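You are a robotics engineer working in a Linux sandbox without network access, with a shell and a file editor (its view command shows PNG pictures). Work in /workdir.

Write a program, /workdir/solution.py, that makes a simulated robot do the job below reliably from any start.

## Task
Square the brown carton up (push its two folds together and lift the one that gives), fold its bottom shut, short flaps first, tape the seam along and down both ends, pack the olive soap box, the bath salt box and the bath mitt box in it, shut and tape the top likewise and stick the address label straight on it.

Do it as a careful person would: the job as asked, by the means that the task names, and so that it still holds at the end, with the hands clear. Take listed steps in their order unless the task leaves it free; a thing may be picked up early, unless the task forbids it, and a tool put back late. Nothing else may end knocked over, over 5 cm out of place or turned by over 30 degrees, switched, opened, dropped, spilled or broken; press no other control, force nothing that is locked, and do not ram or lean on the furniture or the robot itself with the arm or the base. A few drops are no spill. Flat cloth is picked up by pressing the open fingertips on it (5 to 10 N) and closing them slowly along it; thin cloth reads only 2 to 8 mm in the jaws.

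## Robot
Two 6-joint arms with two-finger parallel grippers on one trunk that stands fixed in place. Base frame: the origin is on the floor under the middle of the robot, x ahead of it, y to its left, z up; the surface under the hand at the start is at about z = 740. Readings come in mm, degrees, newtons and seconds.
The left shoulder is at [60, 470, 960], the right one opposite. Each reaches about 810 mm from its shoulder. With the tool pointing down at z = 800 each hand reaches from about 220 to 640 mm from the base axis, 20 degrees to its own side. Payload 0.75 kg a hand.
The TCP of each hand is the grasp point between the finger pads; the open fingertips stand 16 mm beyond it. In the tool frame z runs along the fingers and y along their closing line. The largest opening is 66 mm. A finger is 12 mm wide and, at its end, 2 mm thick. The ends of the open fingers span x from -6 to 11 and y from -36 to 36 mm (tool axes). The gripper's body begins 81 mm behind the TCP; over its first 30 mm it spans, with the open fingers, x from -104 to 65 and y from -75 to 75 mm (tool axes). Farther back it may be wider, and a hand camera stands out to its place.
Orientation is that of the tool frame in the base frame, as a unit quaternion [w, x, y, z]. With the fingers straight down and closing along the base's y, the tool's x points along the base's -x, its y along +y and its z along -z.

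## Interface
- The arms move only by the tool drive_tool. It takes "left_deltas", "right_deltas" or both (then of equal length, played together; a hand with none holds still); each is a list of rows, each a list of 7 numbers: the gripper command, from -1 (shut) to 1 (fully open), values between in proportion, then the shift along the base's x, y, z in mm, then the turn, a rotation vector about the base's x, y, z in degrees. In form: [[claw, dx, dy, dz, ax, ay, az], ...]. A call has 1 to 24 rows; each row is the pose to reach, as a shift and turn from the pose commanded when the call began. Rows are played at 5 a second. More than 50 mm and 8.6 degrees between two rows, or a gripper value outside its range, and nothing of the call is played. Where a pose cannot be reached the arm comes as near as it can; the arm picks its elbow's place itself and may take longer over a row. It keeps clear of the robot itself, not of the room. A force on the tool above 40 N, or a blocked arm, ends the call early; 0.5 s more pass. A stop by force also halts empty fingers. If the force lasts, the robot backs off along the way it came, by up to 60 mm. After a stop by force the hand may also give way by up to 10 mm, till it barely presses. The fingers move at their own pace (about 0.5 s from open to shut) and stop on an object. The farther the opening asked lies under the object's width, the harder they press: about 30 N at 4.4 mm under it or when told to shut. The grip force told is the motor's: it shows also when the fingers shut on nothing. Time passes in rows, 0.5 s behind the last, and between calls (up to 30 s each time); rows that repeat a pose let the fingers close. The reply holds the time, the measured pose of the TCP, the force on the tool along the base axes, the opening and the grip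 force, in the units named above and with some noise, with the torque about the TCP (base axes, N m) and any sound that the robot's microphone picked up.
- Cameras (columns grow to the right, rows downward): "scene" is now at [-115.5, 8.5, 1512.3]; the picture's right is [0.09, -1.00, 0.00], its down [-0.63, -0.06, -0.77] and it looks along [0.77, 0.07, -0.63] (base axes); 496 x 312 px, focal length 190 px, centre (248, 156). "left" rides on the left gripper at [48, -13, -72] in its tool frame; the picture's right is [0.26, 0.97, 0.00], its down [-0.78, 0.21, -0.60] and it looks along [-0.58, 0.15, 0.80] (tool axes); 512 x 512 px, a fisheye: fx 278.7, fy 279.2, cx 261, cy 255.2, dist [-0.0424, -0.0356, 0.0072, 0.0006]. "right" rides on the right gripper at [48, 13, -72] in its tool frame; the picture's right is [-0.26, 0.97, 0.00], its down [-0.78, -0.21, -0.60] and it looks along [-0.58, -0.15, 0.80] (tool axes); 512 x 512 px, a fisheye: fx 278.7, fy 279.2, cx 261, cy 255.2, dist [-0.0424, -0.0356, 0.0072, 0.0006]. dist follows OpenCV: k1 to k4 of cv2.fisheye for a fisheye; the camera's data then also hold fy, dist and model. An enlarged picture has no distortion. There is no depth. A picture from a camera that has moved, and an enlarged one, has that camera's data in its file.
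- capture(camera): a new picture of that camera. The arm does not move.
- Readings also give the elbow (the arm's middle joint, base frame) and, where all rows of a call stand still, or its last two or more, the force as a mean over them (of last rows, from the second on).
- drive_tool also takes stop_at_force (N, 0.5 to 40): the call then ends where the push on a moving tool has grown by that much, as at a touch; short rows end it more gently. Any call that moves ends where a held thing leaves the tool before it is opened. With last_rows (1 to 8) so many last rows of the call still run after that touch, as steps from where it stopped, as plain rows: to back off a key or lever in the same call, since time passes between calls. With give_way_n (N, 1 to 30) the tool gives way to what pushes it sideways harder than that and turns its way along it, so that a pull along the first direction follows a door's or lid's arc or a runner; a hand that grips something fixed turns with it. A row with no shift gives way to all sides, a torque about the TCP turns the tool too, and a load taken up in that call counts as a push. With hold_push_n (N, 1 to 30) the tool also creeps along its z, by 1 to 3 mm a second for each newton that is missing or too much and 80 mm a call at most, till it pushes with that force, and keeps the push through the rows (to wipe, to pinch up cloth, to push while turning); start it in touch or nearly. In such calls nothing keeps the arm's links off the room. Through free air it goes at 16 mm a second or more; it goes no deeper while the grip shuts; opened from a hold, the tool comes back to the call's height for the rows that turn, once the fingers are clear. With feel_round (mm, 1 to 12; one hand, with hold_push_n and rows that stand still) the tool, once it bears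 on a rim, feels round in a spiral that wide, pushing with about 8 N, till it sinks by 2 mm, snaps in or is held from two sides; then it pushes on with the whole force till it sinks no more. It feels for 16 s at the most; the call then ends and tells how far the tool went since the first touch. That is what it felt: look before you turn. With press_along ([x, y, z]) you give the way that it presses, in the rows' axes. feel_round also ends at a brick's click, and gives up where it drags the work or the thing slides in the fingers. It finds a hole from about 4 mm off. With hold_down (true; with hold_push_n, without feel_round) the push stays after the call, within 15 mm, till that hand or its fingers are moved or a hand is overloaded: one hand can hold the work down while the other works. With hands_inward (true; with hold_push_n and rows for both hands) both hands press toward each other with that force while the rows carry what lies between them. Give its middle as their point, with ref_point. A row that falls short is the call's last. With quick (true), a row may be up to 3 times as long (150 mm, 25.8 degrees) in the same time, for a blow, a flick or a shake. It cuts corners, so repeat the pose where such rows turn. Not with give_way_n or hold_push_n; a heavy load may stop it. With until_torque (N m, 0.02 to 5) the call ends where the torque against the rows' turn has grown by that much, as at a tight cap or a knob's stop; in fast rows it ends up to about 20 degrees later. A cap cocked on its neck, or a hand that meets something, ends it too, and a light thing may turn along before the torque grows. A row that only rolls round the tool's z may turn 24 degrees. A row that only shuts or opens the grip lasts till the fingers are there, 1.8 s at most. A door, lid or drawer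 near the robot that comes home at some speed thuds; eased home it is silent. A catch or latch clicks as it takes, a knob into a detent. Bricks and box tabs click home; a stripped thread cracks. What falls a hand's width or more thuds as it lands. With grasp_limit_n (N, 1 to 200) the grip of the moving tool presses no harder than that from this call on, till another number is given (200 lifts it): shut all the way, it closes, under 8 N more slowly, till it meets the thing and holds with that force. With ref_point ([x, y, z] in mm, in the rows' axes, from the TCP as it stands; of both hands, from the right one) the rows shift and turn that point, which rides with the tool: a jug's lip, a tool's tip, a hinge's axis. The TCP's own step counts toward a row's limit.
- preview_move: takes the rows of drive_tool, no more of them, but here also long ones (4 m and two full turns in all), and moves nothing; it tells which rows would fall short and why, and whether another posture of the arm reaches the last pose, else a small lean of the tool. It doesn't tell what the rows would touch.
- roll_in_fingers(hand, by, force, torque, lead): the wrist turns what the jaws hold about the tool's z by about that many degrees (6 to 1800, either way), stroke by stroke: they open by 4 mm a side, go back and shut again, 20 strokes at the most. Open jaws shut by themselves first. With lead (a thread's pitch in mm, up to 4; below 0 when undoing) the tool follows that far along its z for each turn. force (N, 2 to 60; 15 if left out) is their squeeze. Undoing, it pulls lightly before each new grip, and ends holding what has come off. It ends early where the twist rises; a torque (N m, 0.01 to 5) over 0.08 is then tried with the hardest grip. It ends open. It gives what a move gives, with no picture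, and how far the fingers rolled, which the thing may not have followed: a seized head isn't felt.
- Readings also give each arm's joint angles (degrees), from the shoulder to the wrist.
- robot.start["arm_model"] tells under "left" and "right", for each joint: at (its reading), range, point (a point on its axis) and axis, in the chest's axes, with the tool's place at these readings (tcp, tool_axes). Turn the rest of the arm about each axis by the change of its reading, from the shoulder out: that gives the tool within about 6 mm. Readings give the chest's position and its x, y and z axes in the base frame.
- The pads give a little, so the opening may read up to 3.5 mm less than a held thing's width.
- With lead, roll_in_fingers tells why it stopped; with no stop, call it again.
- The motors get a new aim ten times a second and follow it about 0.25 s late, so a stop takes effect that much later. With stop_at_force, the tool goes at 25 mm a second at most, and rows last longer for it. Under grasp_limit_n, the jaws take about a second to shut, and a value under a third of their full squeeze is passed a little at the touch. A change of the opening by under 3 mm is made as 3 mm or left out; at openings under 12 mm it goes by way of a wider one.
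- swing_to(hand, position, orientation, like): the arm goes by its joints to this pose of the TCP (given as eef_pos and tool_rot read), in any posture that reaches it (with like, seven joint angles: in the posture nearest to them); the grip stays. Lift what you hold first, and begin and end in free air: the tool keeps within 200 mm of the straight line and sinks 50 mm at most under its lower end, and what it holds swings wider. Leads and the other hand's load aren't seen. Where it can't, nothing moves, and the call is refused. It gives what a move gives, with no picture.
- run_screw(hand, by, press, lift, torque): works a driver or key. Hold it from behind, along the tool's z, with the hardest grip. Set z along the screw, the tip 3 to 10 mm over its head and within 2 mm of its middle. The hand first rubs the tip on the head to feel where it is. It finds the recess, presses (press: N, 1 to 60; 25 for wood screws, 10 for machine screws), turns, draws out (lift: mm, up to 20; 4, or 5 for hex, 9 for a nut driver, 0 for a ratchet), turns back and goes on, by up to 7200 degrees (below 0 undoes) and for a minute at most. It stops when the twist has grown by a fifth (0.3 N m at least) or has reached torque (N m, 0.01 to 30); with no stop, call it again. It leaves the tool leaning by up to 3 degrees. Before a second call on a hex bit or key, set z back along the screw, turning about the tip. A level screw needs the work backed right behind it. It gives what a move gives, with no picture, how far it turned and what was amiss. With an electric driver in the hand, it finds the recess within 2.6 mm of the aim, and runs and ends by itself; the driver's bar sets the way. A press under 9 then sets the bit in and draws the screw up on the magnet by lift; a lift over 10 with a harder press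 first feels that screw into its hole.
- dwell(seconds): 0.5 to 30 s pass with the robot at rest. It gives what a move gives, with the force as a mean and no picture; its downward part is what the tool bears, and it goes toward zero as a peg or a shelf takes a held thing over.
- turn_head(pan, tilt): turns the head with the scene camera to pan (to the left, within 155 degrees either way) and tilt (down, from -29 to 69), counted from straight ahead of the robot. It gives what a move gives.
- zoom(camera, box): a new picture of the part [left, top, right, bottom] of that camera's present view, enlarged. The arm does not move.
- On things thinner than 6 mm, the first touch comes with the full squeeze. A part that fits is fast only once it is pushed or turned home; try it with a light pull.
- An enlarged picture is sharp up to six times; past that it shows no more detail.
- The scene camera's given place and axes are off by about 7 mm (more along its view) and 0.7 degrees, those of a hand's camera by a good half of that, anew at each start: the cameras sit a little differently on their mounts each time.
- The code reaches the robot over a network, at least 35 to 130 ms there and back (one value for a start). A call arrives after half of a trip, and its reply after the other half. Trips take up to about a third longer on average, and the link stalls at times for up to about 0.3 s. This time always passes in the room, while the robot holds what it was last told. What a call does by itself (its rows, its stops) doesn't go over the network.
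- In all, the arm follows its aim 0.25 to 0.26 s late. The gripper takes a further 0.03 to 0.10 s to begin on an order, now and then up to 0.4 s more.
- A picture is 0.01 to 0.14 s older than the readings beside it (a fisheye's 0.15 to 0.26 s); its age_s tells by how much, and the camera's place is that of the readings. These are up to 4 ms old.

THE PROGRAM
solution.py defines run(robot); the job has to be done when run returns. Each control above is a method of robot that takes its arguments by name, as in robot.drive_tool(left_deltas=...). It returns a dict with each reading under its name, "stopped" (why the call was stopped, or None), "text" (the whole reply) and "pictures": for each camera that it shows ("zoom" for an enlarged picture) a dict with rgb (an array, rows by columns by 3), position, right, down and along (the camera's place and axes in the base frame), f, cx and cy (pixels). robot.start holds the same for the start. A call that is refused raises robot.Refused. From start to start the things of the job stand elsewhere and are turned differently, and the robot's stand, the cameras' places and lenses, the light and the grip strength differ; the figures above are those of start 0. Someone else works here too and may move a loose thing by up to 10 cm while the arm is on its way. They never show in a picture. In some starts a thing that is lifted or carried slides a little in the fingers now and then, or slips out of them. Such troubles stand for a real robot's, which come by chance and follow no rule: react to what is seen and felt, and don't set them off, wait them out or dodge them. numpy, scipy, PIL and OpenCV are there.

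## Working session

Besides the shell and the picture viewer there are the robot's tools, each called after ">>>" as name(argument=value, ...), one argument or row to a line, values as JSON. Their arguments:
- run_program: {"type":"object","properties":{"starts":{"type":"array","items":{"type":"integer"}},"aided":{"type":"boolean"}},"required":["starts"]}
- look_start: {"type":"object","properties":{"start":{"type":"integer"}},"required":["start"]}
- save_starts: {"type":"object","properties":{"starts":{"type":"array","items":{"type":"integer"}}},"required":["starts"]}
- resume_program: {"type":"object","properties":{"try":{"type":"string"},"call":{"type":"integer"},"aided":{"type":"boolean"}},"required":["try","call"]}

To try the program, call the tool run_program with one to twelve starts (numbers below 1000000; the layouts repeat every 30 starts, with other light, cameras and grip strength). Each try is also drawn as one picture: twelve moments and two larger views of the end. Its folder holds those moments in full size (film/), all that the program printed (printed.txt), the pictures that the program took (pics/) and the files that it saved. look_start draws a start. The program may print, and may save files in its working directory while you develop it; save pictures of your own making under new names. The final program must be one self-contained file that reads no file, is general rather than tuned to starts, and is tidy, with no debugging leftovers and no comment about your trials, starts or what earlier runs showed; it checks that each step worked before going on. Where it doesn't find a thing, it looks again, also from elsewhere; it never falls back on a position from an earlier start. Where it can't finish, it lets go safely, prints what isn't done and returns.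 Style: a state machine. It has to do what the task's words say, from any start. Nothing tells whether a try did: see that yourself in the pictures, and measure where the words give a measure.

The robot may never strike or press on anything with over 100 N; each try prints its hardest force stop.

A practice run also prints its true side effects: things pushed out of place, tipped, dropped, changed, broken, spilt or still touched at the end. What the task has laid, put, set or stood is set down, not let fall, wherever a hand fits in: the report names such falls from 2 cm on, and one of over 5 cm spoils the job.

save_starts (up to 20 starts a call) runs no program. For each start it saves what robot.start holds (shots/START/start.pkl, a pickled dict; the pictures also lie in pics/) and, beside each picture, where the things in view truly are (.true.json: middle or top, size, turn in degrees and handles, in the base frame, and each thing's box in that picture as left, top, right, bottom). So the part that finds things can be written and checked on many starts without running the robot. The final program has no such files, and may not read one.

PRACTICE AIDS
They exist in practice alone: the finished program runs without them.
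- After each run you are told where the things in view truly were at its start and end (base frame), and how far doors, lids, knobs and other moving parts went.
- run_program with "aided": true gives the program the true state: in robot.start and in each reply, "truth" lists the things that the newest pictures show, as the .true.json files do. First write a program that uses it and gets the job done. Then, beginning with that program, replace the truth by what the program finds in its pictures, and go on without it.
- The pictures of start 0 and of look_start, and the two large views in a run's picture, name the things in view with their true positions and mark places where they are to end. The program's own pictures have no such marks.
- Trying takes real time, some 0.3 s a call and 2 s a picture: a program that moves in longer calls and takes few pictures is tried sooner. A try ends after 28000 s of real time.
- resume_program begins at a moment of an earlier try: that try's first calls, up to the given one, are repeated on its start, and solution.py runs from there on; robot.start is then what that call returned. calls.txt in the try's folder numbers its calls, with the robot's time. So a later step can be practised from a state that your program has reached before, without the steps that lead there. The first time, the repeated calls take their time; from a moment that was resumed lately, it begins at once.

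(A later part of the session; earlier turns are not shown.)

```bash
cd /workdir; cat src/c_eye.py
```

```text
# ---------------------------------------------------------------- pictures

PICTURE_SIZE = vec(496, 312)
FINGER_SHAPE = np.array([(x, y, TIP - back) for back in (0, 70) for x in (-5 - 0.3 * back, 5 + 0.17 * back) for y in (0.8, 1.8 + 0.39 * back)])


def ramp(values, low, high):
    return np.clip((values - low) / (high - low), 0, 1)


@dataclass
class Camera:
    """Its axes are rows: the picture's right, its down and the view."""
    position: np.ndarray
    axes: np.ndarray
    focal: float
    centre: np.ndarray

    @classmethod
    def of(cls, data):
        return cls(np.array(data["position"], float), np.array([data["right"], data["down"], data["along"]], float),
                   data["f"], vec(data["cx"], data["cy"]) - 0.5)

    def corrected(self, error):
        return replace(self, position=self.position + error[3:] @ self.axes, axes=turn_by(error[:3]) @ self.axes)

    def project(self, points):
        local = (points - self.position) @ self.axes.T
        return self.centre + self.focal * local[..., :2] / local[..., 2:]

    def on_level(self, pixel, z):
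        ray = np.append((pixel - self.centre) / self.focal, 1) @ self.axes
        return self.position + ray * (z - self.position[2]) / ray[2]

    def scale(self, point):
        """Pixels to the millimetre there."""
        return self.focal / ((point - self.position) @ self.axes[2])


class Picture:
    """A picture of the head camera. Its colours are judged against the table's, which takes out the light."""

    def __init__(self, camera, rgb, table_colour):
        self.camera = camera
        self.tone = np.log((rgb + 4.0) / (table_colour + 4)).astype(np.float32)
        red, blue = self.tone[..., 0] - self.tone[..., 1], self.tone[..., 2] - self.tone[..., 1]
        self.light = self.tone.max(axis=2)
        self.warmth = red - blue
        grey = 1 - ramp(np.maximum(np.abs(red - 0.03), np.abs(blue - 0.03)), 0.12, 0.2)
        self.colours = {
            "card": ramp(red, 0.08, 0.18) * ramp(-blue, 0.09, 0.19) * ramp(red, 1.1, 0.9),
            "red": ramp(red, 0.6, 0.8) * ramp(blue, -0.36, -0.24),
            "amber": ramp(red, 0.25, 0.4) * ramp(-blue, 0.33, 0.45),
            "green": ramp(-red, 0.15, 0.3) * ramp(-blue, 0.12, 0.27),
            "pink": ramp(red, 0.18, 0.3) * ramp(blue, -0.08, 0.04) * ramp(red, 0.95, 0.8),
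            "blue": ramp(blue - red, 0.3, 0.5) * ramp(blue, 0.15, 0.3),
            "white": grey * ramp(self.tone.min(axis=2), 0.08, 0.22),
            "table": grey * ramp(red, 0.07, 0.04) * ramp(self.light, -0.8, -0.6) * ramp(self.light, 0.35, 0.25)}
        self.colours["dark"] = (1 - self.colours["card"]) * ramp(self.light, -0.4, -0.55)

    def evidence(self, colour, *unsure):
        """From 1 where the colour shows to -1 where another one does; 0 on those that may hide it."""
        own = self.colours[colour]
        hidden = np.clip(sum((self.colours[name] for name in unsure), np.zeros_like(own)), 0, 1)
        return own - (1 - own) * (1 - hidden)

    def values(self, image, points):
        """What an image of this picture's size holds where points show; 0 outside it."""
        pixels = self.camera.project(points).astype(np.float32)
        found = cv2.remap(image, pixels.reshape(-1, pixels.shape[-2], 2), None, cv2.INTER_LINEAR)
        return found.reshape(points.shape[:-1] + image.shape[2:])

    def silhouette(self, shapes):
        """Mask of the convex shapes, each given by its corners."""
        mask = np.zeros(self.light.shape, np.uint8)
        for shape in shapes:
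            pixels = np.round(16 * self.camera.project(shape)).astype(np.int32)
            cv2.fillConvexPoly(mask, cv2.convexHull(pixels), 1, shift=4)
        return mask

    def total(self, image, shapes):
        mask = self.silhouette(shapes)
        return cv2.mean(image, mask)[0] * cv2.countNonZero(mask)

    def share(self, image, shapes):
        return cv2.mean(image, self.silhouette(shapes))[0]

    def blob(self, colour, region, z):
        """Middle of the largest patch of a colour that lies in a region, if it is at the height z; or None."""
        mask = (self.colours[colour] > 0.5) * self.silhouette([region])
        count, _, stats, middles = cv2.connectedComponentsWithStats(cv2.morphologyEx(mask, cv2.MORPH_CLOSE, np.ones((3, 3))))
        areas = stats[1:, cv2.CC_STAT_AREA] / self.camera.scale(region.mean(axis=0)) ** 2
        return self.camera.on_level(middles[1 + areas.argmax()], z) if count > 1 and areas.max() > 500 else None

    @cached_property
    def slopes(self):
        """Gradients of light and of warmth, but for those round the robot's hands."""
        clear = cv2.erode(1 - self.colours["dark"], np.ones((5, 5)))
        return np.dstack([clear * cv2.Sobel(cv2.GaussianBlur(image, (0, 0), 1.2), -1, dx, 1 - dx, scale=1 / 8)
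                          for image in (self.light, self.warmth) for dx in (1, 0)]), clear

    def edge_support(self, faces):
        """How well the picture bears out those edges of the flat faces that the faces themselves do not hide."""
        eye = self.camera.position
        starts, ends = faces.reshape(-1, 3), np.roll(faces, -1, axis=1).reshape(-1, 3)
        points = starts[:, None] + np.linspace(0.06, 0.94, 9)[:, None] * (ends - starts)[:, None]
        sides = faces[:, 1] - faces[:, 0], faces[:, 3] - faces[:, 0]
        frames = np.linalg.inv(np.stack([*sides, eye - faces[:, 0]], axis=2))
        local = np.einsum("fij,epj->epfi", frames, points - eye)
        reach = -1 / np.minimum(local[..., 2], -1e-9)
        hidden = ((reach < 0.992) & (np.abs(local[..., :2] * reach[..., None] - 0.5) < 0.5).all(axis=3)).any(axis=2)
        runs = self.camera.project(ends) - self.camera.project(starts)
        slopes, clear = (self.values(image, points) for image in self.slopes)
        lengths = np.linalg.norm(runs, axis=1, keepdims=True)
        across = np.abs(slopes[..., ::2] * runs[:, None, 1:] - slopes[..., 1::2] * runs[:, None, :1]).sum(axis=2)
        return np.sum(~hidden * (lengths * across / (across + 0.04 * lengths + 1e-9) - 0.3 * lengths * clear)) / 9

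    def fingertips(self, pos, rot, width, reach):
        """Where the ends of the open fingers show, within reach of where this pose puts them, and how plainly."""
        half = 36
        darkness = cv2.copyMakeBorder(2 * ramp(np.exp(self.light), 0.8, 0.4) - 1, *[200] * 4, cv2.BORDER_CONSTANT, value=0)
        scores, tips = [], []
        for side in (-1, 1):
            pixels = self.camera.project(pos + ((FINGER_SHAPE + width / 2 * EY) * (1, side, 1)) @ rot.T)
            tips.append(pixels[:4].mean(axis=0))
            fine = np.zeros((8 * (2 * half + 1),) * 2, np.uint8)
            cv2.fillConvexPoly(fine, cv2.convexHull(np.round(8 * (pixels - tips[-1] + half + 0.5) - 0.5).astype(np.int32)), 255)
            finger = cv2.resize(fine, None, fx=1 / 8, fy=1 / 8, interpolation=cv2.INTER_AREA).astype(np.float32)
            weight = cv2.getGaussianKernel(2 * half + 1, norm(pixels[4:].mean(axis=0) - tips[-1]) / 4, cv2.CV_32F)
            template = (finger - cv2.GaussianBlur(finger, (0, 0), 2)) * weight * weight.T
            window = cv2.getRectSubPix(darkness, (2 * (half + reach) + 1,) * 2, tuple(tips[-1] + 200))
            scores.append(cv2.matchTemplate(window, template / np.abs(template).sum(), cv2.TM_CCORR))
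        spread = np.ones((19, 19), np.uint8)
        both = cv2.dilate(scores[0], spread) + cv2.dilate(scores[1], spread)
        near = cv2.dilate(np.uint8(both == both.max()), spread)
        peaks = [cv2.minMaxLoc(cv2.resize(score * near, None, fx=4, fy=4, interpolation=cv2.INTER_CUBIC)) for score in scores]
        return (np.array([tip + (np.array(peak[3]) - 1.5) / 4 - reach for tip, peak in zip(tips, peaks)]),
                np.array([peak[1] for peak in peaks]))


def climb(score, start, steps, levels):
    """Pattern search for the highest score, with steps that are halved levels times."""
    best = np.array(start, float)
    top = score(best)
    for level in range(levels):
        for _ in range(20):
            origin = best
            for move in [*np.diag(np.asarray(steps) / 2 ** level), None]:
                for trial in (best + move, best - move) if move is not None else (2 * best - origin,):
                    value = score(trial)
                    if value > top:
                        best, top = trial, value
                        break
            if best is origin:
                break
    return top, best


def fit_carton(picture, prior, flaps=(), wide=False):
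    """The carton near prior, with its shear and the given flaps' angles, and the share of it that may be card."""
    evidence = picture.evidence("card", "dark", "green", "pink", "blue", "red")
    lying = abs(prior.axes[2, 2]) > 0.5

    def carton(x):
        sheared = replace(prior, shear=prior.shear + x[3] * (prior.shear > 10)).with_flaps({f: x[4 + i] for i, f in enumerate(flaps)})
        return sheared.moved(prior.middle + vec(x[0], x[1], 0), x[2])

    def slabs(x):
        faces, normals = carton(x).panels()
        return np.hstack([faces, faces + CARD * normals[:, None]]), normals

    def outline_score(x):
        return picture.total(evidence, slabs(x)[0]) - (0.2 if lying else 2) * x[3] ** 2

    def full_score(x):
        corners, normals = slabs(x)
        outside = np.sum(normals * (picture.camera.position - corners[:, 0]), axis=1) > 0
        return outline_score(x) + 4 * picture.edge_support(np.where(outside[:, None, None], corners[:, 4:], corners[:, :4]))

    rest = [prior.flaps[flap] for flap in flaps]
    starts = [(0, 0, angle, 0) for angle in ((0, -30, 30, -60, 60) if wide else (0,))]
    _, x = max((climb(lambda x: outline_score([*x, *rest]), start, (24, 24, 10, 12), 3) for start in starts), key=lambda fit: fit[0])
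    x = np.append(x, rest)
    for rounds in range(2):
        _, x[:4] = climb(lambda pose: full_score([*pose, *x[4:]]), x[:4], (3, 3, 2, 2), 3)
        for i in range(4, len(x)):
            x[i] = max(np.arange(-60, 96, 3), key=lambda angle: full_score(np.where(np.arange(len(x)) == i, angle, x)))
        if not flaps:
            break
    return carton(x), 1 - picture.share(np.maximum(-evidence, 0), slabs(x)[0])


def fit_box(picture, kind, spot, foot=TABLE + BOARD[2]):
    colours = picture.colours
    evidence = colours[kind.colour] + 0.3 * (1 - sum(colours[other.colour] for other in BOXES)) - 1.3 * (colours["table"] + colours["card"])

    def box(x):
        return Box(kind, vec(x[0], x[1], foot + kind.size[2]), x[2])

    def score(x):
        return picture.total(evidence, [box(x).corners]) + 4 * picture.edge_support(box(x).corners[BOX_FACES])

    _, x = max((climb(lambda x: picture.total(evidence, [box(x).corners]), (*spot[:2], yaw), (12, 12, 16), 3) for yaw in range(0, 180, 45)),
               key=lambda fit: fit[0])
    _, x = climb(score, x, (2, 2, 3), 3)
    return box(x), picture.share(colours[kind.colour], [box(x).corners])


def gun_score(picture):
    """How well a gun at an origin and with axes covers the red of its handle and hub, and the amber of its tape."""
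    red, amber = picture.evidence("red", "dark"), picture.evidence("amber", "dark")
    roll = np.maximum(red, amber)

    def score(origin, axes):
        handle, hub, tape = (origin + shape @ axes.T for shape in (HANDLE_SHAPE, HUB_SHAPE, ROLL_SHAPE))
        return picture.total(red, [handle, hub]) + picture.total(roll, [tape])

    return score


def fit_gun(picture, spot):
    score = gun_score(picture)

    def gun(x):
        axes = turn(EZ, x[2])
        return Gun(vec(x[0], x[1], GUN_LYING_Z) - axes @ ROLL, axes)

    _, x = max((climb(lambda x: score(gun(x).origin, gun(x).axes), (*spot[:2], yaw), (12, 12, 8), 6) for yaw in (0, -25, 25, -50, 50)),
               key=lambda fit: fit[0])
    found = gun(x)
    return found, picture.share(picture.evidence("red"), [found.origin + shape @ found.axes.T for shape in (HANDLE_SHAPE, HUB_SHAPE)])


def fit_label(picture, spot):
    evidence = cv2.morphologyEx(picture.evidence("white"), cv2.MORPH_CLOSE, np.ones((7, 7)))

    def label(x):
        return Label(vec(x[0], x[1], spot[2]), heading(x[2]))

    def score(x):
        return picture.total(evidence, [label(x).corners]) + 4 * picture.edge_support(label(x).corners[None])

    _, x = max((climb(lambda x: picture.total(evidence, [label(x).corners]), (*spot[:2], yaw), (8, 8, 12), 3) for yaw in (0, -45, 45, 90)),
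               key=lambda fit: fit[0])
    _, x = climb(score, (*x[:2], wrap(x[2], 180)), (1, 1, 1.5), 3)
    return label(x), picture.share(evidence, [label(x).corners])


# ---------------------------------------------------------------- the eye

HEAD_TILT, HEAD_PANS = 50.0, (0.0, 18.0, -18.0)
CAMERA_SPREAD, OFFSET_SPREAD = vec(0.45, 0.45, 0.45, 4, 4, 7), vec(1.4, 0.3, 0.3, 3, 1.3, 2.7)
WORK_MIDDLE = vec(430, 0, TABLE)


def region(x_range, y_range, z):
    return np.array([(x, y, z) for x in x_range for y in y_range], float)


def grid(xs, ys):
    return np.stack(np.broadcast_arrays(xs[None], ys[:, None], TABLE), axis=2)


class Eye:
    """Finds things with the head camera, and calibrates that camera and the arms against each other."""

    def __init__(self, rig):
        self.rig, self.robot = rig, rig.robot
        self.camera = self.table_colour = self.pan = None
        self.error = np.zeros(6)
        self.sightings, self.touches = [], []

    def face(self, pan):
        if pan == self.pan:
            return
        self.robot.turn_head(pan=pan, tilt=HEAD_TILT)
        data = self.robot.capture(camera="scene")["pictures"]["scene"]
        self.pan, self.camera = pan, Camera.of(data)
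        if self.table_colour is None:
            tones = Picture(self.camera, data["rgb"], vec(120, 128, 120))
            samples = tones.values(data["rgb"], grid(np.arange(330, 600, 10), np.arange(-600, 600, 10))).reshape(-1, 3) + 1.0
            greyish = np.abs(np.log(samples[:, ::2] / samples[:, 1:2]) + 0.06).max(axis=1) < 0.15
            self.table_colour = np.median(samples[greyish], axis=0)

    def zoom(self, point, half_width):
        camera = self.camera.corrected(self.error)
        half = min(half_width * camera.scale(point) / PICTURE_SIZE[0], 0.5) * PICTURE_SIZE
        middle = np.clip(camera.project(point), half, PICTURE_SIZE - half)
        data = self.robot.zoom(camera="scene", box=[round(v) for v in (*(middle - half), *(middle + half))])["pictures"]["zoom"]
        return Camera.of(data), data["rgb"]

    def picture(self, camera, rgb):
        return Picture(camera.corrected(self.error), rgb, self.table_colour)

    def look(self, point, half_width):
        return self.picture(*self.zoom(point, half_width))

    def overview(self):
        return self.look(WORK_MIDDLE, 760)

    def search(self, name, attempt):
        """The first thing that attempt finds, while the head looks from one side and the other."""
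        for pan in HEAD_PANS:
            self.face(pan)
            found = attempt()
            if found is not None:
                return found
        raise Trouble(f"the {name} is not to be seen")

    # ------------------------------------------------------------ calibration

    def sight_hand(self, arm):
        self.sightings.append((arm, arm.reading, arm.width, *self.zoom(arm.pos, 180)))

    def note_touch(self, arm, z):
        self.touches.append((arm, arm.reading, z))

    def calibrate(self):
        """Fit the camera's error and the joints' offsets to the sighted fingertips and the touches of the table."""
        arms = self.rig.arms

        def pose(x, arm, reading):
            return arm.true_state(reading, x[6:].reshape(2, 6)[arms.index(arm)])[:2]

        def residuals(x):
            misses = []
            for (arm, reading, width, camera, _), (pixels, plainness) in zip(self.sightings, seen):
                pos, rot = pose(x, arm, reading)
                ends = pos + np.array([(0, side * (width / 2 + 1.3), TIP) for side in (-1, 1)]) @ rot.T
                misses.append((camera.corrected(x[:6]).project(ends) - pixels) / camera.scale(pos) * (plainness > 0.3)[:, None])
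            heights = [pos[2] + TIP * rot[2, 2] - z for arm, reading, z in self.touches for pos, rot in [pose(x, arm, reading)]]
            misses = np.ravel(misses) / 0.8
            return np.concatenate([np.sign(misses) * np.sqrt(loss(misses ** 2)), heights,
                                   x / np.r_[CAMERA_SPREAD, OFFSET_SPREAD, OFFSET_SPREAD]])

        def mild(square):
            return 2 * np.sqrt(1 + square) - 2

        x = np.concatenate([self.error, *(arm.offset for arm in arms)])
        for reach, loss in ((52, mild), (12, mild), (8, np.log1p))[2 * bool(x.any()):]:
            seen = [self.picture(camera, rgb).fingertips(*pose(x, arm, reading), width, reach)
                    for arm, reading, width, camera, rgb in self.sightings]
            fit = least_squares(residuals, x)
            x, self.error = fit.x, fit.x[:6]
        for arm, offset in zip(arms, x[6:].reshape(2, 6)):
            arm.set_offset(offset)
        misses = np.linalg.norm(fit.fun[:4 * len(seen)].reshape(-1, 2, 2), axis=2)
        good = (0 < misses) & (misses < 1.7)
        return [int(good[[sighting[0] is arm for sighting in self.sightings]].sum()) for arm in arms]

    # ------------------------------------------------------------ things

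    def flat_carton(self):
        def attempt():
            picture = self.overview()
            fits = [fit_carton(picture, Carton(vec(440, y, TABLE + CARD), turn(EZ, yaw))) for y in (20, 160) for yaw in (-70, -95, -120)]
            rough = max(fits, key=lambda fit: fit[1])[0]
            carton, share = fit_carton(self.look(rough.middle, 300), rough)
            return carton if share > 0.92 else None

        return self.search("carton", attempt)

    def carton(self, prior, *flaps):
        """The carton near prior; of its flaps, those given are measured too."""
        def attempt():
            carton, share = fit_carton(self.look(prior.middle, 300), prior, flaps)
            if share < 0.93 or norm(carton.middle - prior.middle) > 40:
                rough, _ = fit_carton(self.look(prior.middle, 480), prior, wide=True)
                carton, share = fit_carton(self.look(rough.middle, 300), rough, flaps)
            return carton if share > 0.85 else None

        return self.search("carton", attempt)

    def find(self, name, colour, place, half_width, fit, least_share):
        """A thing that shows as a patch of colour in a region: where that lies, then the thing's shape fitted to it."""
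        def attempt():
            spot = self.overview().blob(colour, place, place[0, 2])
            if spot is not None:
                thing, share = fit(self.look(spot, half_width), spot)
                return thing if share > least_share else None

        return self.search(name, attempt)

    def gun(self):
        return self.find("tape gun", "red", region((230, 720), (-560, 20), GUN_LYING_Z), 270, fit_gun, 0.5)

    def box(self, kind):
        return self.find(kind.name, kind.colour, region((200, 780), (40, 700), TABLE + 45), 190,
                         lambda picture, spot: fit_box(picture, kind, spot), 0.3)

    def label(self):
        return self.find("label", "white", region((250, 600), (-700, -250), FEEDER_Z), 180, fit_label, 0.8)

    def lane(self):
        """The table's front edge, the foot of the leaflet that stands behind the work, and what lies on either side."""
        picture = self.overview()
        xs, ys = np.arange(204, 800, 2), np.arange(-450, 450, 6)
        table = picture.values(picture.colours["table"] * (picture.light > -0.35), grid(xs, ys)) > 0.5
        front = np.percentile(xs[cv2.erode(np.uint8(table), np.ones((1, 5)), anchor=(0, 0)).argmax(axis=1)], 30)
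        white = np.uint8(picture.values(picture.colours["white"], grid(xs, ys)) > 0.5) * (np.abs(ys - 70) < 200)[:, None]
        board = cv2.morphologyEx(white, cv2.MORPH_OPEN, np.ones((5, 5))).any(axis=0) & (xs > 500)
        return Lane(front, xs[board][0] if board.any() else xs[-1], self.rig.left.read_short(WORK_MIDDLE), self.gun(),
                    [self.box(kind) for kind in BOXES])
```

```bash
cd /workdir; sed -n 1,380p src/c_job.py
```

```text
# ---------------------------------------------------------------- the job

PARKED = {LEFT: vec(250, 650, 1100), RIGHT: vec(250, -650, 1100)}
# Fingertips, azimuth, tilt and roll of the right hand and the way that its wrist is bent; the left one mirrors them.
SHOWN_POSES = (((390, -260, 940), (70, 30, -10), 1), ((330, -120, 870), (110, 35, 100), 1), ((340, 30, 870), (130, 35, 100), 1),
               ((410, -20, 940), (80, 55, 100), 1), ((340, 20, 870), (130, 45, 180), 1), ((420, -210, 870), (120, 35, -170), 1),
               ((360, -240, 940), (80, 45, -100), 1), ((390, -170, 880), (50, 60, 10), 1), ((420, -250, 940), (60, 60, 180), -1),
               ((420, -150, 870), (120, 20, 160), -1))
SPRING_BACK, OVER_SQUARE = 54.0, 138.0
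CREASE_TORQUE = 240.0
SEAM, TAPE_END, TAPE_PRESS, ROLLER_DRIFT = LENGTH + 2 * CARD, 55.0, 8.0, 4.0
SQUEEZE, SQUEEZE_OFFSET = 6.5, 29.0
GRIP_DEPTH, BOX_SQUEEZE = 13.0, 12.0
PICK_TILTS = [(3, 0), (12, 0), (20, 0), (10, 8), (20, 8), (30, 0), (30, 8), (10, 16), (20, 16), (30, 16), (40, 8), (20, 24), (35, 24)]
LABEL_PITCHES, LABEL_ASIDES = (33, 42, 25, 50, 58), (18, 10, 25, 5, 0, 32)
CARRY_TILTS = [(3, 0), (8, 5), (12, 10), (16, 15), (20, 20), (26, 25)]


def choose(arm, routes, beside=None, easy=EASY_BEND):
    """The first route that the arm follows with ease, or else the one that stretches it least."""
    best, most = None, LEAST_BEND
    for route in routes:
        bend = arm.least_bend(route, beside=beside)
        if bend >= easy:
            return route
        if bend > most:
            best, most = route, bend
    if best is None:
        raise Trouble(f"the work is out of the {arm.side} arm's reach")
    return best


def crease_force(bend, radius):
    return CREASE_TORQUE / radius * float(np.clip(bend / SPRING_BACK, 0, 1))


def between(start, end, share, height=0.0):
    """Turn and new middle of a carton on its way from start to end."""
    return (turn_by(share * turn_between(start.axes, end.axes)),
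            start.middle + share * (end.middle - start.middle) + height * EZ)


class Job:
    """The state machine: each state is a method that does one step and names the next."""

    def __init__(self, robot):
        self.rig = Rig(robot)
        self.left, self.right = self.rig.arms
        self.eye = Eye(self.rig)
        self.carton = self.lane = self.gun = None
        self.end = BOTTOM
        self.packed = []
        self.roller_rise = 0.0
        self.state = "calibrate"

    def step(self):
        self.state = getattr(self, self.state)()

    # ------------------------------------------------------------ moves that several states use

    def park(self, *arms):
        for arm in arms:
            self.rig.swing(arm, Aim(PARKED[arm.side], tool(0, 0), load=NO_LOAD))

    def hover(self, arm, aim, height=110.0):
        """Swing in above aim, as high as the arm reaches."""
        options = [replace(aim, pos=aim.pos + EZ * height * share) for share in (1, 0.8, 0.6, 0.4, 0.2)]
        self.rig.swing(arm, max(options, key=lambda above: min(arm.least_bend([above, aim]), EASY_BEND)))

    def arrive(self, arm, aim, height=110.0):
        self.hover(arm, aim, height)
        self.rig.go(arm, aim)

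    def withdraw(self, arm, back, up):
        """Draw the hand back along its fingers and up, less far up where the arm would be stretched."""
        rig = self.rig
        away = arm.aim.pos - back * arm.aim.rot[:, 2]
        homeward = unit((arm.shoulder - away) * (1, 1, 0))
        rig.go(arm, *choose(arm, ([Aim(arm.aim.pos - 25 * arm.aim.rot[:, 2] + 8 * EZ, load=NO_LOAD), Aim(away + up * EZ + inward * homeward)]
                                  for inward in (0, 15, 30, 45))), step=14)

    def touch_down(self, arm, point, rot, table=False):
        """Lower the shut fingertips onto a level face at point; returns the height that they read there."""
        self.rig.go(arm, tip_at(point + 9 * EZ, rot), tip_at(point + 5 * EZ, rot))
        if not self.rig.lower(arm, 21):
            raise Trouble("the fingers found no surface")
        if table and abs(arm.tip[2] - TABLE) < 7:
            self.eye.note_touch(arm, TABLE + 0.5)
        return arm.tip[2]

    def confirm_carton(self):
        """Look once more with the hands poised: someone may have moved the carton meanwhile."""
        seen = self.eye.carton(self.carton)
        if norm(seen.middle - self.carton.middle) > 12 or norm(turn_between(seen.axes, self.carton.axes)) > 6:
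            self.carton = seen
            raise Trouble("the carton is not where it was")

    # ------------------------------------------------------------ squaring up

    def calibrate(self):
        """Each hand shows its open fingers to the head camera in several postures."""
        self.park(self.left, self.right)
        self.eye.face(0)
        for arm in self.rig.arms:
            for point, (azimuth, tilt, roll), flex_sign in SHOWN_POSES:
                self.rig.swing(arm, tip_at(vec(*point) * (1, arm.sign, 1), tool(arm.sign * azimuth, tilt, arm.sign * roll)), flex_sign)
                self.eye.sight_hand(arm)
            self.park(arm)
        if min(self.eye.calibrate()) < 10:
            raise Trouble("the fingers are not plain to see")
        return "survey"

    def survey(self):
        self.carton = self.eye.flat_carton()
        self.lane = self.eye.lane()
        return "slide_flat"

    def slide_flat(self):
        """Draw the flat carton to where both hands can work on it."""
        rig, carton, goal = self.rig, self.carton, self.lane.flat_place(self.carton)
        self.slides = getattr(self, "slides", 0) + 1
        if goal is None or self.slides > 3:
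            return "raise_flap"
        routes = {}
        for arm, along in ((self.left, -35), (self.right, 175)):
            spot = carton.point(along, 0, 8)
            path = [middle + spin @ (spot - carton.middle)
                    for spin, middle in (between(carton, goal, share) for share in np.linspace(0, 1, 6))]
            toward = bearing(path[3] - arm.shoulder)
            routes[arm] = choose(arm, ([tip_at(p, tool(toward, tilt, 90), grip=SHUT) for p in path]
                                        for tilt in (12, 22, 32, 40, 46)))
        for arm, route in routes.items():
            self.arrive(arm, replace(route[0], pos=route[0].pos + 20 * EZ))
            self.confirm_carton()
            drop = self.touch_down(arm, route[0].pos + TIP * route[0].rot[:, 2], route[0].rot) - TABLE - 11.5
            pull = 3 * unit(route[-1].pos - route[0].pos)
            routes[arm] = [replace(aim, pos=aim.pos + drop * EZ, load=wrench(min(i, 1) * pull - 7 * EZ))
                           for i, aim in enumerate(route)]
        rig.move(routes, step=8, pause=2)
        rig.relax(*rig.arms)
        rig.move({arm: Aim(arm.pos + 70 * EZ) for arm in rig.arms})
        self.park(*rig.arms)
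        self.carton = self.eye.carton(goal)
        return "slide_flat"

    def raise_flap(self):
        """Hold the carton down and bend its upper bottom flap up, to bare the lower one."""
        rig, left, right, carton = self.rig, self.left, self.right, self.carton
        u, v, _ = carton.axes.T
        hold, = choose(right, ([tip_at(spot, tool(bearing(spot - right.shoulder) + 25, tilt), grip=SHUT)]
                                        for spot in (carton.point(along, 5, 20) for along in (80, 110, 140))
                                        for tilt in (35, 42, 48, 54)))
        self.arrive(right, hold)
        self.confirm_carton()
        self.touch_down(right, hold.pos + TIP * hold.rot[:, 2] - 11.5 * EZ, hold.rot)
        rig.press(right, -20 * EZ)

        hinge = carton.point(60, -HEIGHT / 2, 0)
        beside = hinge - (FLAP + 14) * v - CARD * EZ
        rot = choose(left, ([tip_at(point, tool(bearing(v) + aside, tilt, roll)) for point in (beside, beside + 90 * EZ, hinge + FLAP * EZ)]
                            for roll in (90, -90) for aside in (0, -15, -30, -42, -54) for tilt in (44, 38, 32)))[0].rot
        self.arrive(left, tip_at(beside + 18 * EZ, rot, grip=SHUT))
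        hinge[2] = self.touch_down(left, beside + 1.4 * EZ, rot, table=True) - 1.4
        rig.go(left, tip_at(hinge - (FLAP + 12) * v + 8 * EZ, rot), step=4)
        rig.settle(left, tolerance=1.5)
        rig.go(left, tip_at(hinge - (FLAP - 6) * v + 8 * EZ, rot), tip_at(hinge - (FLAP - 6) * v + 8 * EZ, rot, 3 * v),
               tip_at(hinge - (FLAP - 6) * v + 3.6 * EZ, rot, 3 * v), step=3)
        hinge += v * ((left.tip - hinge) @ v + FLAP - 1)

        def arc(angle, radius, inward, onward):
            out, on = sin(angle) * EZ - cos(angle) * v, sin(angle) * v + cos(angle) * EZ
            return tip_at(hinge + 5.6 * EZ + radius * out, rot, onward * on - inward * out)

        rig.go(left, *(arc(a, FLAP - 5, 4, min(4, a / 4)) for a in (6, 15, 25, 35, 45, 60, 75, 90)), step=4)
        rig.go(left, *(arc(a, FLAP - 9, 0, 0) for a in (75, 60, 45, 30)), step=7)
        rig.go(left, arc(25, FLAP + 16, 0, 0))
        rig.relax(right)
        rig.move({right: Aim(right.aim.pos + 90 * EZ), left: Aim(left.aim.pos + 60 * EZ)})
        self.park(left)
        self.carton = self.eye.carton(carton.with_flaps({BACK_BOTTOM: -41.0}), BACK_BOTTOM)
        return "open_carton"

    def shear(self, goal, hold=0):
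        """Pin the front flap, push the right fold toward the left one and lift it, till the walls stand at goal."""
        rig, left, right, carton = self.rig, self.left, self.right, self.carton
        u, v, _ = carton.axes.T
        flat = carton.shear < 10
        spot = carton.point(62 if flat else 5, -HEIGHT / 2 - FLAP + 10, 1.4)
        _, before, _ = choose(left, ([tip_at(spot - 24 * v + 90 * EZ, rot), tip_at(spot - 24 * v + 22 * EZ, rot, grip=SHUT), tip_at(spot, rot)]
                                     for roll in (90, -90) for aside in (0, -12, -25, -38, -50, -60) for tilt in (46, 42, 38)
                                     for rot in [tool(bearing(v) + aside, tilt, roll)]))
        self.arrive(left, before)
        self.confirm_carton()
        spot[2] = self.touch_down(left, spot, before.rot)
        rig.press(left, -18 * EZ)

        hinge = carton.point(LENGTH / 2, -34 if flat else -20, 0)

        def arc(angle, radius, inward=0.0, onward=0.0):
            out, on = cos(angle) * u + sin(angle) * EZ, cos(angle) * EZ - sin(angle) * u
            toward = np.interp(angle, (10, 90), (bearing(-u), bearing(hinge - right.shoulder) + 15))
            rot = tool(toward, np.interp(angle, (2, 12, 60, 140), (7, 12, 35, 55)), 90)
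            return tip_at(hinge + radius * out, rot, onward * on - inward * out, SHUT)

        def lift(angle):
            radius, inward, onward = (np.interp(angle, (30, 70), ends) for ends in ((WIDTH, WIDTH - 12), (6, 0), (2, 3)))
            return arc(angle - np.interp(angle, (0, 60), (0, 2)), radius, inward, onward)

        if flat:
            start = arc(0, WIDTH + 13)
            self.arrive(right, replace(start, pos=start.pos + 10 * EZ))
            hinge[2] = self.touch_down(right, hinge + (WIDTH + 13) * u - CARD * EZ, start.rot, table=True) + CARD
            rig.go(right, arc(0.4, WIDTH + 12), step=4)
            rig.settle(right)
            rig.go(right, arc(0.4, WIDTH), arc(0.4, WIDTH, 6), step=4)
            hinge += u * np.clip((right.tip - hinge) @ u - WIDTH - 2, -10, 10)
        else:
            self.arrive(right, arc(carton.shear - 8, WIDTH + 24 if carton.shear < 60 else WIDTH - 12))
            rig.go(right, lift(carton.shear - 6), step=8)
        rig.go(right, *(lift(a) for a in np.linspace(carton.shear, goal, 12)[1:]), step=7, pause=2)
        if hold:
            rig.wait(hold)
        note(self, "pushed")
        rest = goal - SPRING_BACK
        rig.go(right, *(arc(a, WIDTH - 10) for a in np.linspace(goal, rest - 14, 6)[1:]), arc(rest - 14, WIDTH + 25), step=14)
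        rig.relax(left)
        rig.go(left, tip_at(spot + 5 * EZ, before.rot, grip=jaws(12)), pause=2)
        upright = turn(np.cross(EZ, v), 7) @ before.rot
        rig.go(left, tip_at(spot + 5 * EZ - 16 * v, upright), tip_at(spot + 22 * EZ - 24 * v, upright), step=8)
        rig.move({right: Aim(right.aim.pos + 70 * EZ), left: Aim(left.aim.pos + 60 * EZ)})
        self.park(right, left)
        if flat:
            self.eye.calibrate()
        self.carton = self.eye.carton(replace(carton, shear=rest), BACK_BOTTOM)

    def open_carton(self):
        self.shear(98)
        return "make_room"

    def carry_by_flap(self, flap, goal, lift):
        """Take the carton by a long flap and set it down as goal."""
        rig, left, carton = self.rig, self.left, self.carton
        hinge, along, out, normal = carton.flap_frame(flap)
        u = unit(along) * np.sign(along @ (hinge - left.shoulder))
        hinge = hinge + u * ((carton.middle - hinge) @ u)

        def route(splay, aside):
            rot = tool_along(-out * cos(splay) + u * sin(splay), normal)
            point = hinge + 45 * out - aside * u

            def carried(share, height):
                spin, middle = between(carton, goal, share, height)
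                return Aim(middle + spin @ (point - carton.middle), spin @ rot, SHUT)

            return [Aim(point - 55 * rot[:, 2], rot, jaws(46), NO_LOAD), Aim(point),
                    *(carried(share, lift) for share in np.linspace(0, 1, 7)), carried(1, min(lift, 8)), carried(1, -2)]

        before, grasp, *carried = choose(left, (route(splay, aside) for aside in (0, 25, 50)
                                                         for splay in (15, 8, 25, 0, 35)))
        self.arrive(left, before, 70)
        self.confirm_carton()
        rig.go(left, grasp, step=14)
        rig.grip(left, SHUT)
        if not 0.8 < left.width < 8:
            raise Trouble("the flap is not between the fingers")
        rig.go(left, *carried[:-2], step=18, swivel=5)
        note(self, "carried")
        rig.go(left, *carried[-2:], step=6)
        rig.grip(left, jaws(30))
        rig.shift(left, -55 * left.aim.rot[:, 2], step=14)

    def make_room(self):
        goal = replace(self.carton, origin=self.lane.squaring_place(), axes=turn(EZ, -90))
        if norm(goal.origin - self.carton.origin) > 15:
            self.carry_by_flap(BACK_BOTTOM, goal, 25)
            self.rig.shift(self.left, 40 * EZ)
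            self.park(self.left)
            self.carton = self.eye.carton(goal)
        return "square"

    def square(self):
        self.shear(OVER_SQUARE, hold=28)
        return "stand_up"

    def stand_up(self):
        goal = self.carton.standing(*self.lane.taping_place(), bottom_up=True)
        self.carry_by_flap(BACK_BOTTOM, goal, 45)
        self.park(self.left)
        self.carton = self.eye.carton(goal, BACK_BOTTOM)
        return "fold_short_flaps"

    # ------------------------------------------------------------ shutting

    def on_flap(self, flap, angle, radius, rot, push=1.0, shift=0.0):
        """Aim with the shut fingertips on a flap's outside, when it is folded by angle."""
        bent = self.carton.with_flaps({flap: angle})
        hinge, _, out, normal = bent.flap_frame(flap)
        force = push * crease_force(angle - self.carton.flaps[flap], radius)
        corner = 5 * abs(rot[:, 0] @ normal) + 2 * abs(rot[:, 1] @ normal)
        return tip_at(hinge + radius * out + (CARD + corner) * normal + shift, rot, -force * normal, SHUT)

    @property
    def seam(self):
        """Middle of the shut flaps' outside, the way that the tape runs, and the way across it to the far flap."""
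        u = self.carton.axes[:, 0]
        run = u * np.sign(u @ heading(WORK_HEADING))
        return self.carton.middle + (HEIGHT / 2 + CARD) * EZ, run, np.cross(run, EZ)

    @property
    def long_flaps(self):
        return (FRONT, self.end), (BACK, self.end)

    def flap_toward(self, direction):
        return max(((wall, self.end) for wall in range(4)), key=lambda flap: self.carton.wall_frame(flap[0])[2] @ direction)

    def short_fold(self, flap, goal, radii, leans, sideways, roll, shift=0.0):
        inward = -self.carton.wall_frame(flap[0])[2]
        return [self.on_flap(flap, angle, np.interp(angle, (40, 100), radii),
                             rolled(tool_leaning(inward, np.interp(angle, (30, 90), leans), sideways), roll), shift=shift)
                for angle in np.linspace(self.carton.flaps[flap] - 20, goal, 12)]

    def fold_short_flaps(self):
        """Both at once, so that the pushes cancel; then the open left hand takes both over."""
        rig, left, right = self.rig, self.left, self.right
        top, run, across = self.seam

        def holding(lean):
            rot = rolled(tool_leaning(-run, lean, -4), 180)
            low = top + 36 * across - 4 * run - 19 * EZ
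            return [tip_at(low + 22 * run + 70 * EZ, rot, grip=OPEN), tip_at(low + 22 * run + 4 * EZ, rot), tip_at(low, rot)]

        hold = choose(left, (holding(lean) for lean in (10, 13, 16, 19, 22, 26)))
        rights = choose(right, (self.short_fold(self.flap_toward(-run), 116, (46, 33), leans, sideways, 90, -aside * across)
                                for sideways, aside in ((0, 0), (-8, 0), (-16, 0), (-24, 10), (-32, 20), (-40, 25))
                                for leans in ((42, 45), (36, 45), (42, 50))), beside=(left, hold))
        lefts = choose(left, (self.short_fold(self.flap_toward(run), 116, (46, 46), (32, 22), sideways, roll)
                              for roll in (180, 195, 210) for sideways in (0, -8, -16)))
        self.hover(left, lefts[0], 70)
        self.hover(right, rights[0], 70)
        self.confirm_carton()
        rig.move({left: lefts[0], right: rights[0]})
        rig.move({left: lefts[1:], right: rights[1:]}, step=7)
        rig.move({left: Aim(load=NO_LOAD), right: Aim(load=wrench(-8 * EZ))})
        note(self, "folded")
        rig.go(left, Aim(left.aim.pos + 55 * EZ + 10 * run), hold[0], step=14)
        rig.settle(left, tolerance=2)
        rig.go(left, *hold[1:], step=8)
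        note(self, "over")
        rig.relax(right)
        rig.shift(right, 20 * EZ - 70 * right.aim.rot[:, 2], step=14)
        note(self, "held")
        self.carton = self.carton.with_flaps({(wall, self.end): 90.0 for wall in (LEFT_WALL, RIGHT_WALL)})
        return "fold_near_flap"

    def fold_near_flap(self):
        """The right fingertips press on the flap's edge, which keeps the carton on its feet, and lead it round."""
        rig, left, right = self.rig, self.left, self.right
        _, run, across = self.seam
        flap = self.flap_toward(-across)
        rest = self.carton.flaps[flap]

        def pose(angle, sideways, aside, clear=0.0):
            hinge, _, out, normal = self.carton.with_flaps({flap: angle}).flap_frame(flap)
            rot = rolled(tool_leaning(across, np.interp(angle, (0, 45, 80), (15, 25, 42)), sideways), -90)
            radius, squeeze = np.interp(angle, (45, 80), (FLAP + 1, 46)), np.interp(angle, (45, 70), (5, 0))
            point = hinge + (radius + clear) * out + np.interp(angle, (0, 45, 60), (1.7, 4, 7)) * normal - aside * run
            force = -squeeze * out - crease_force(angle - rest, radius) * normal
            return tip_at(point, rot, force * (clear == 0), SHUT)

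        fold = choose(right, ([pose(rest, sideways, aside, 16), pose(rest, sideways, aside, 0.1),
                               *(pose(angle, sideways, aside) for angle in np.linspace(rest, 89, 10))]
                              for aside in (55, 65, 75, 85) for sideways in (20, 28, 12, 36)), beside=(left, [left.aim]))
        self.arrive(right, fold[0], 60)
        rig.settle(right)
        rig.go(right, *fold[1:], step=5, pause=1)
        rig.press(right, -15 * EZ)
        self.withdraw(left, 80, 30)
        self.carton = self.eye.carton(self.carton.with_flaps({flap: 88.0}), *self.long_flaps)
```

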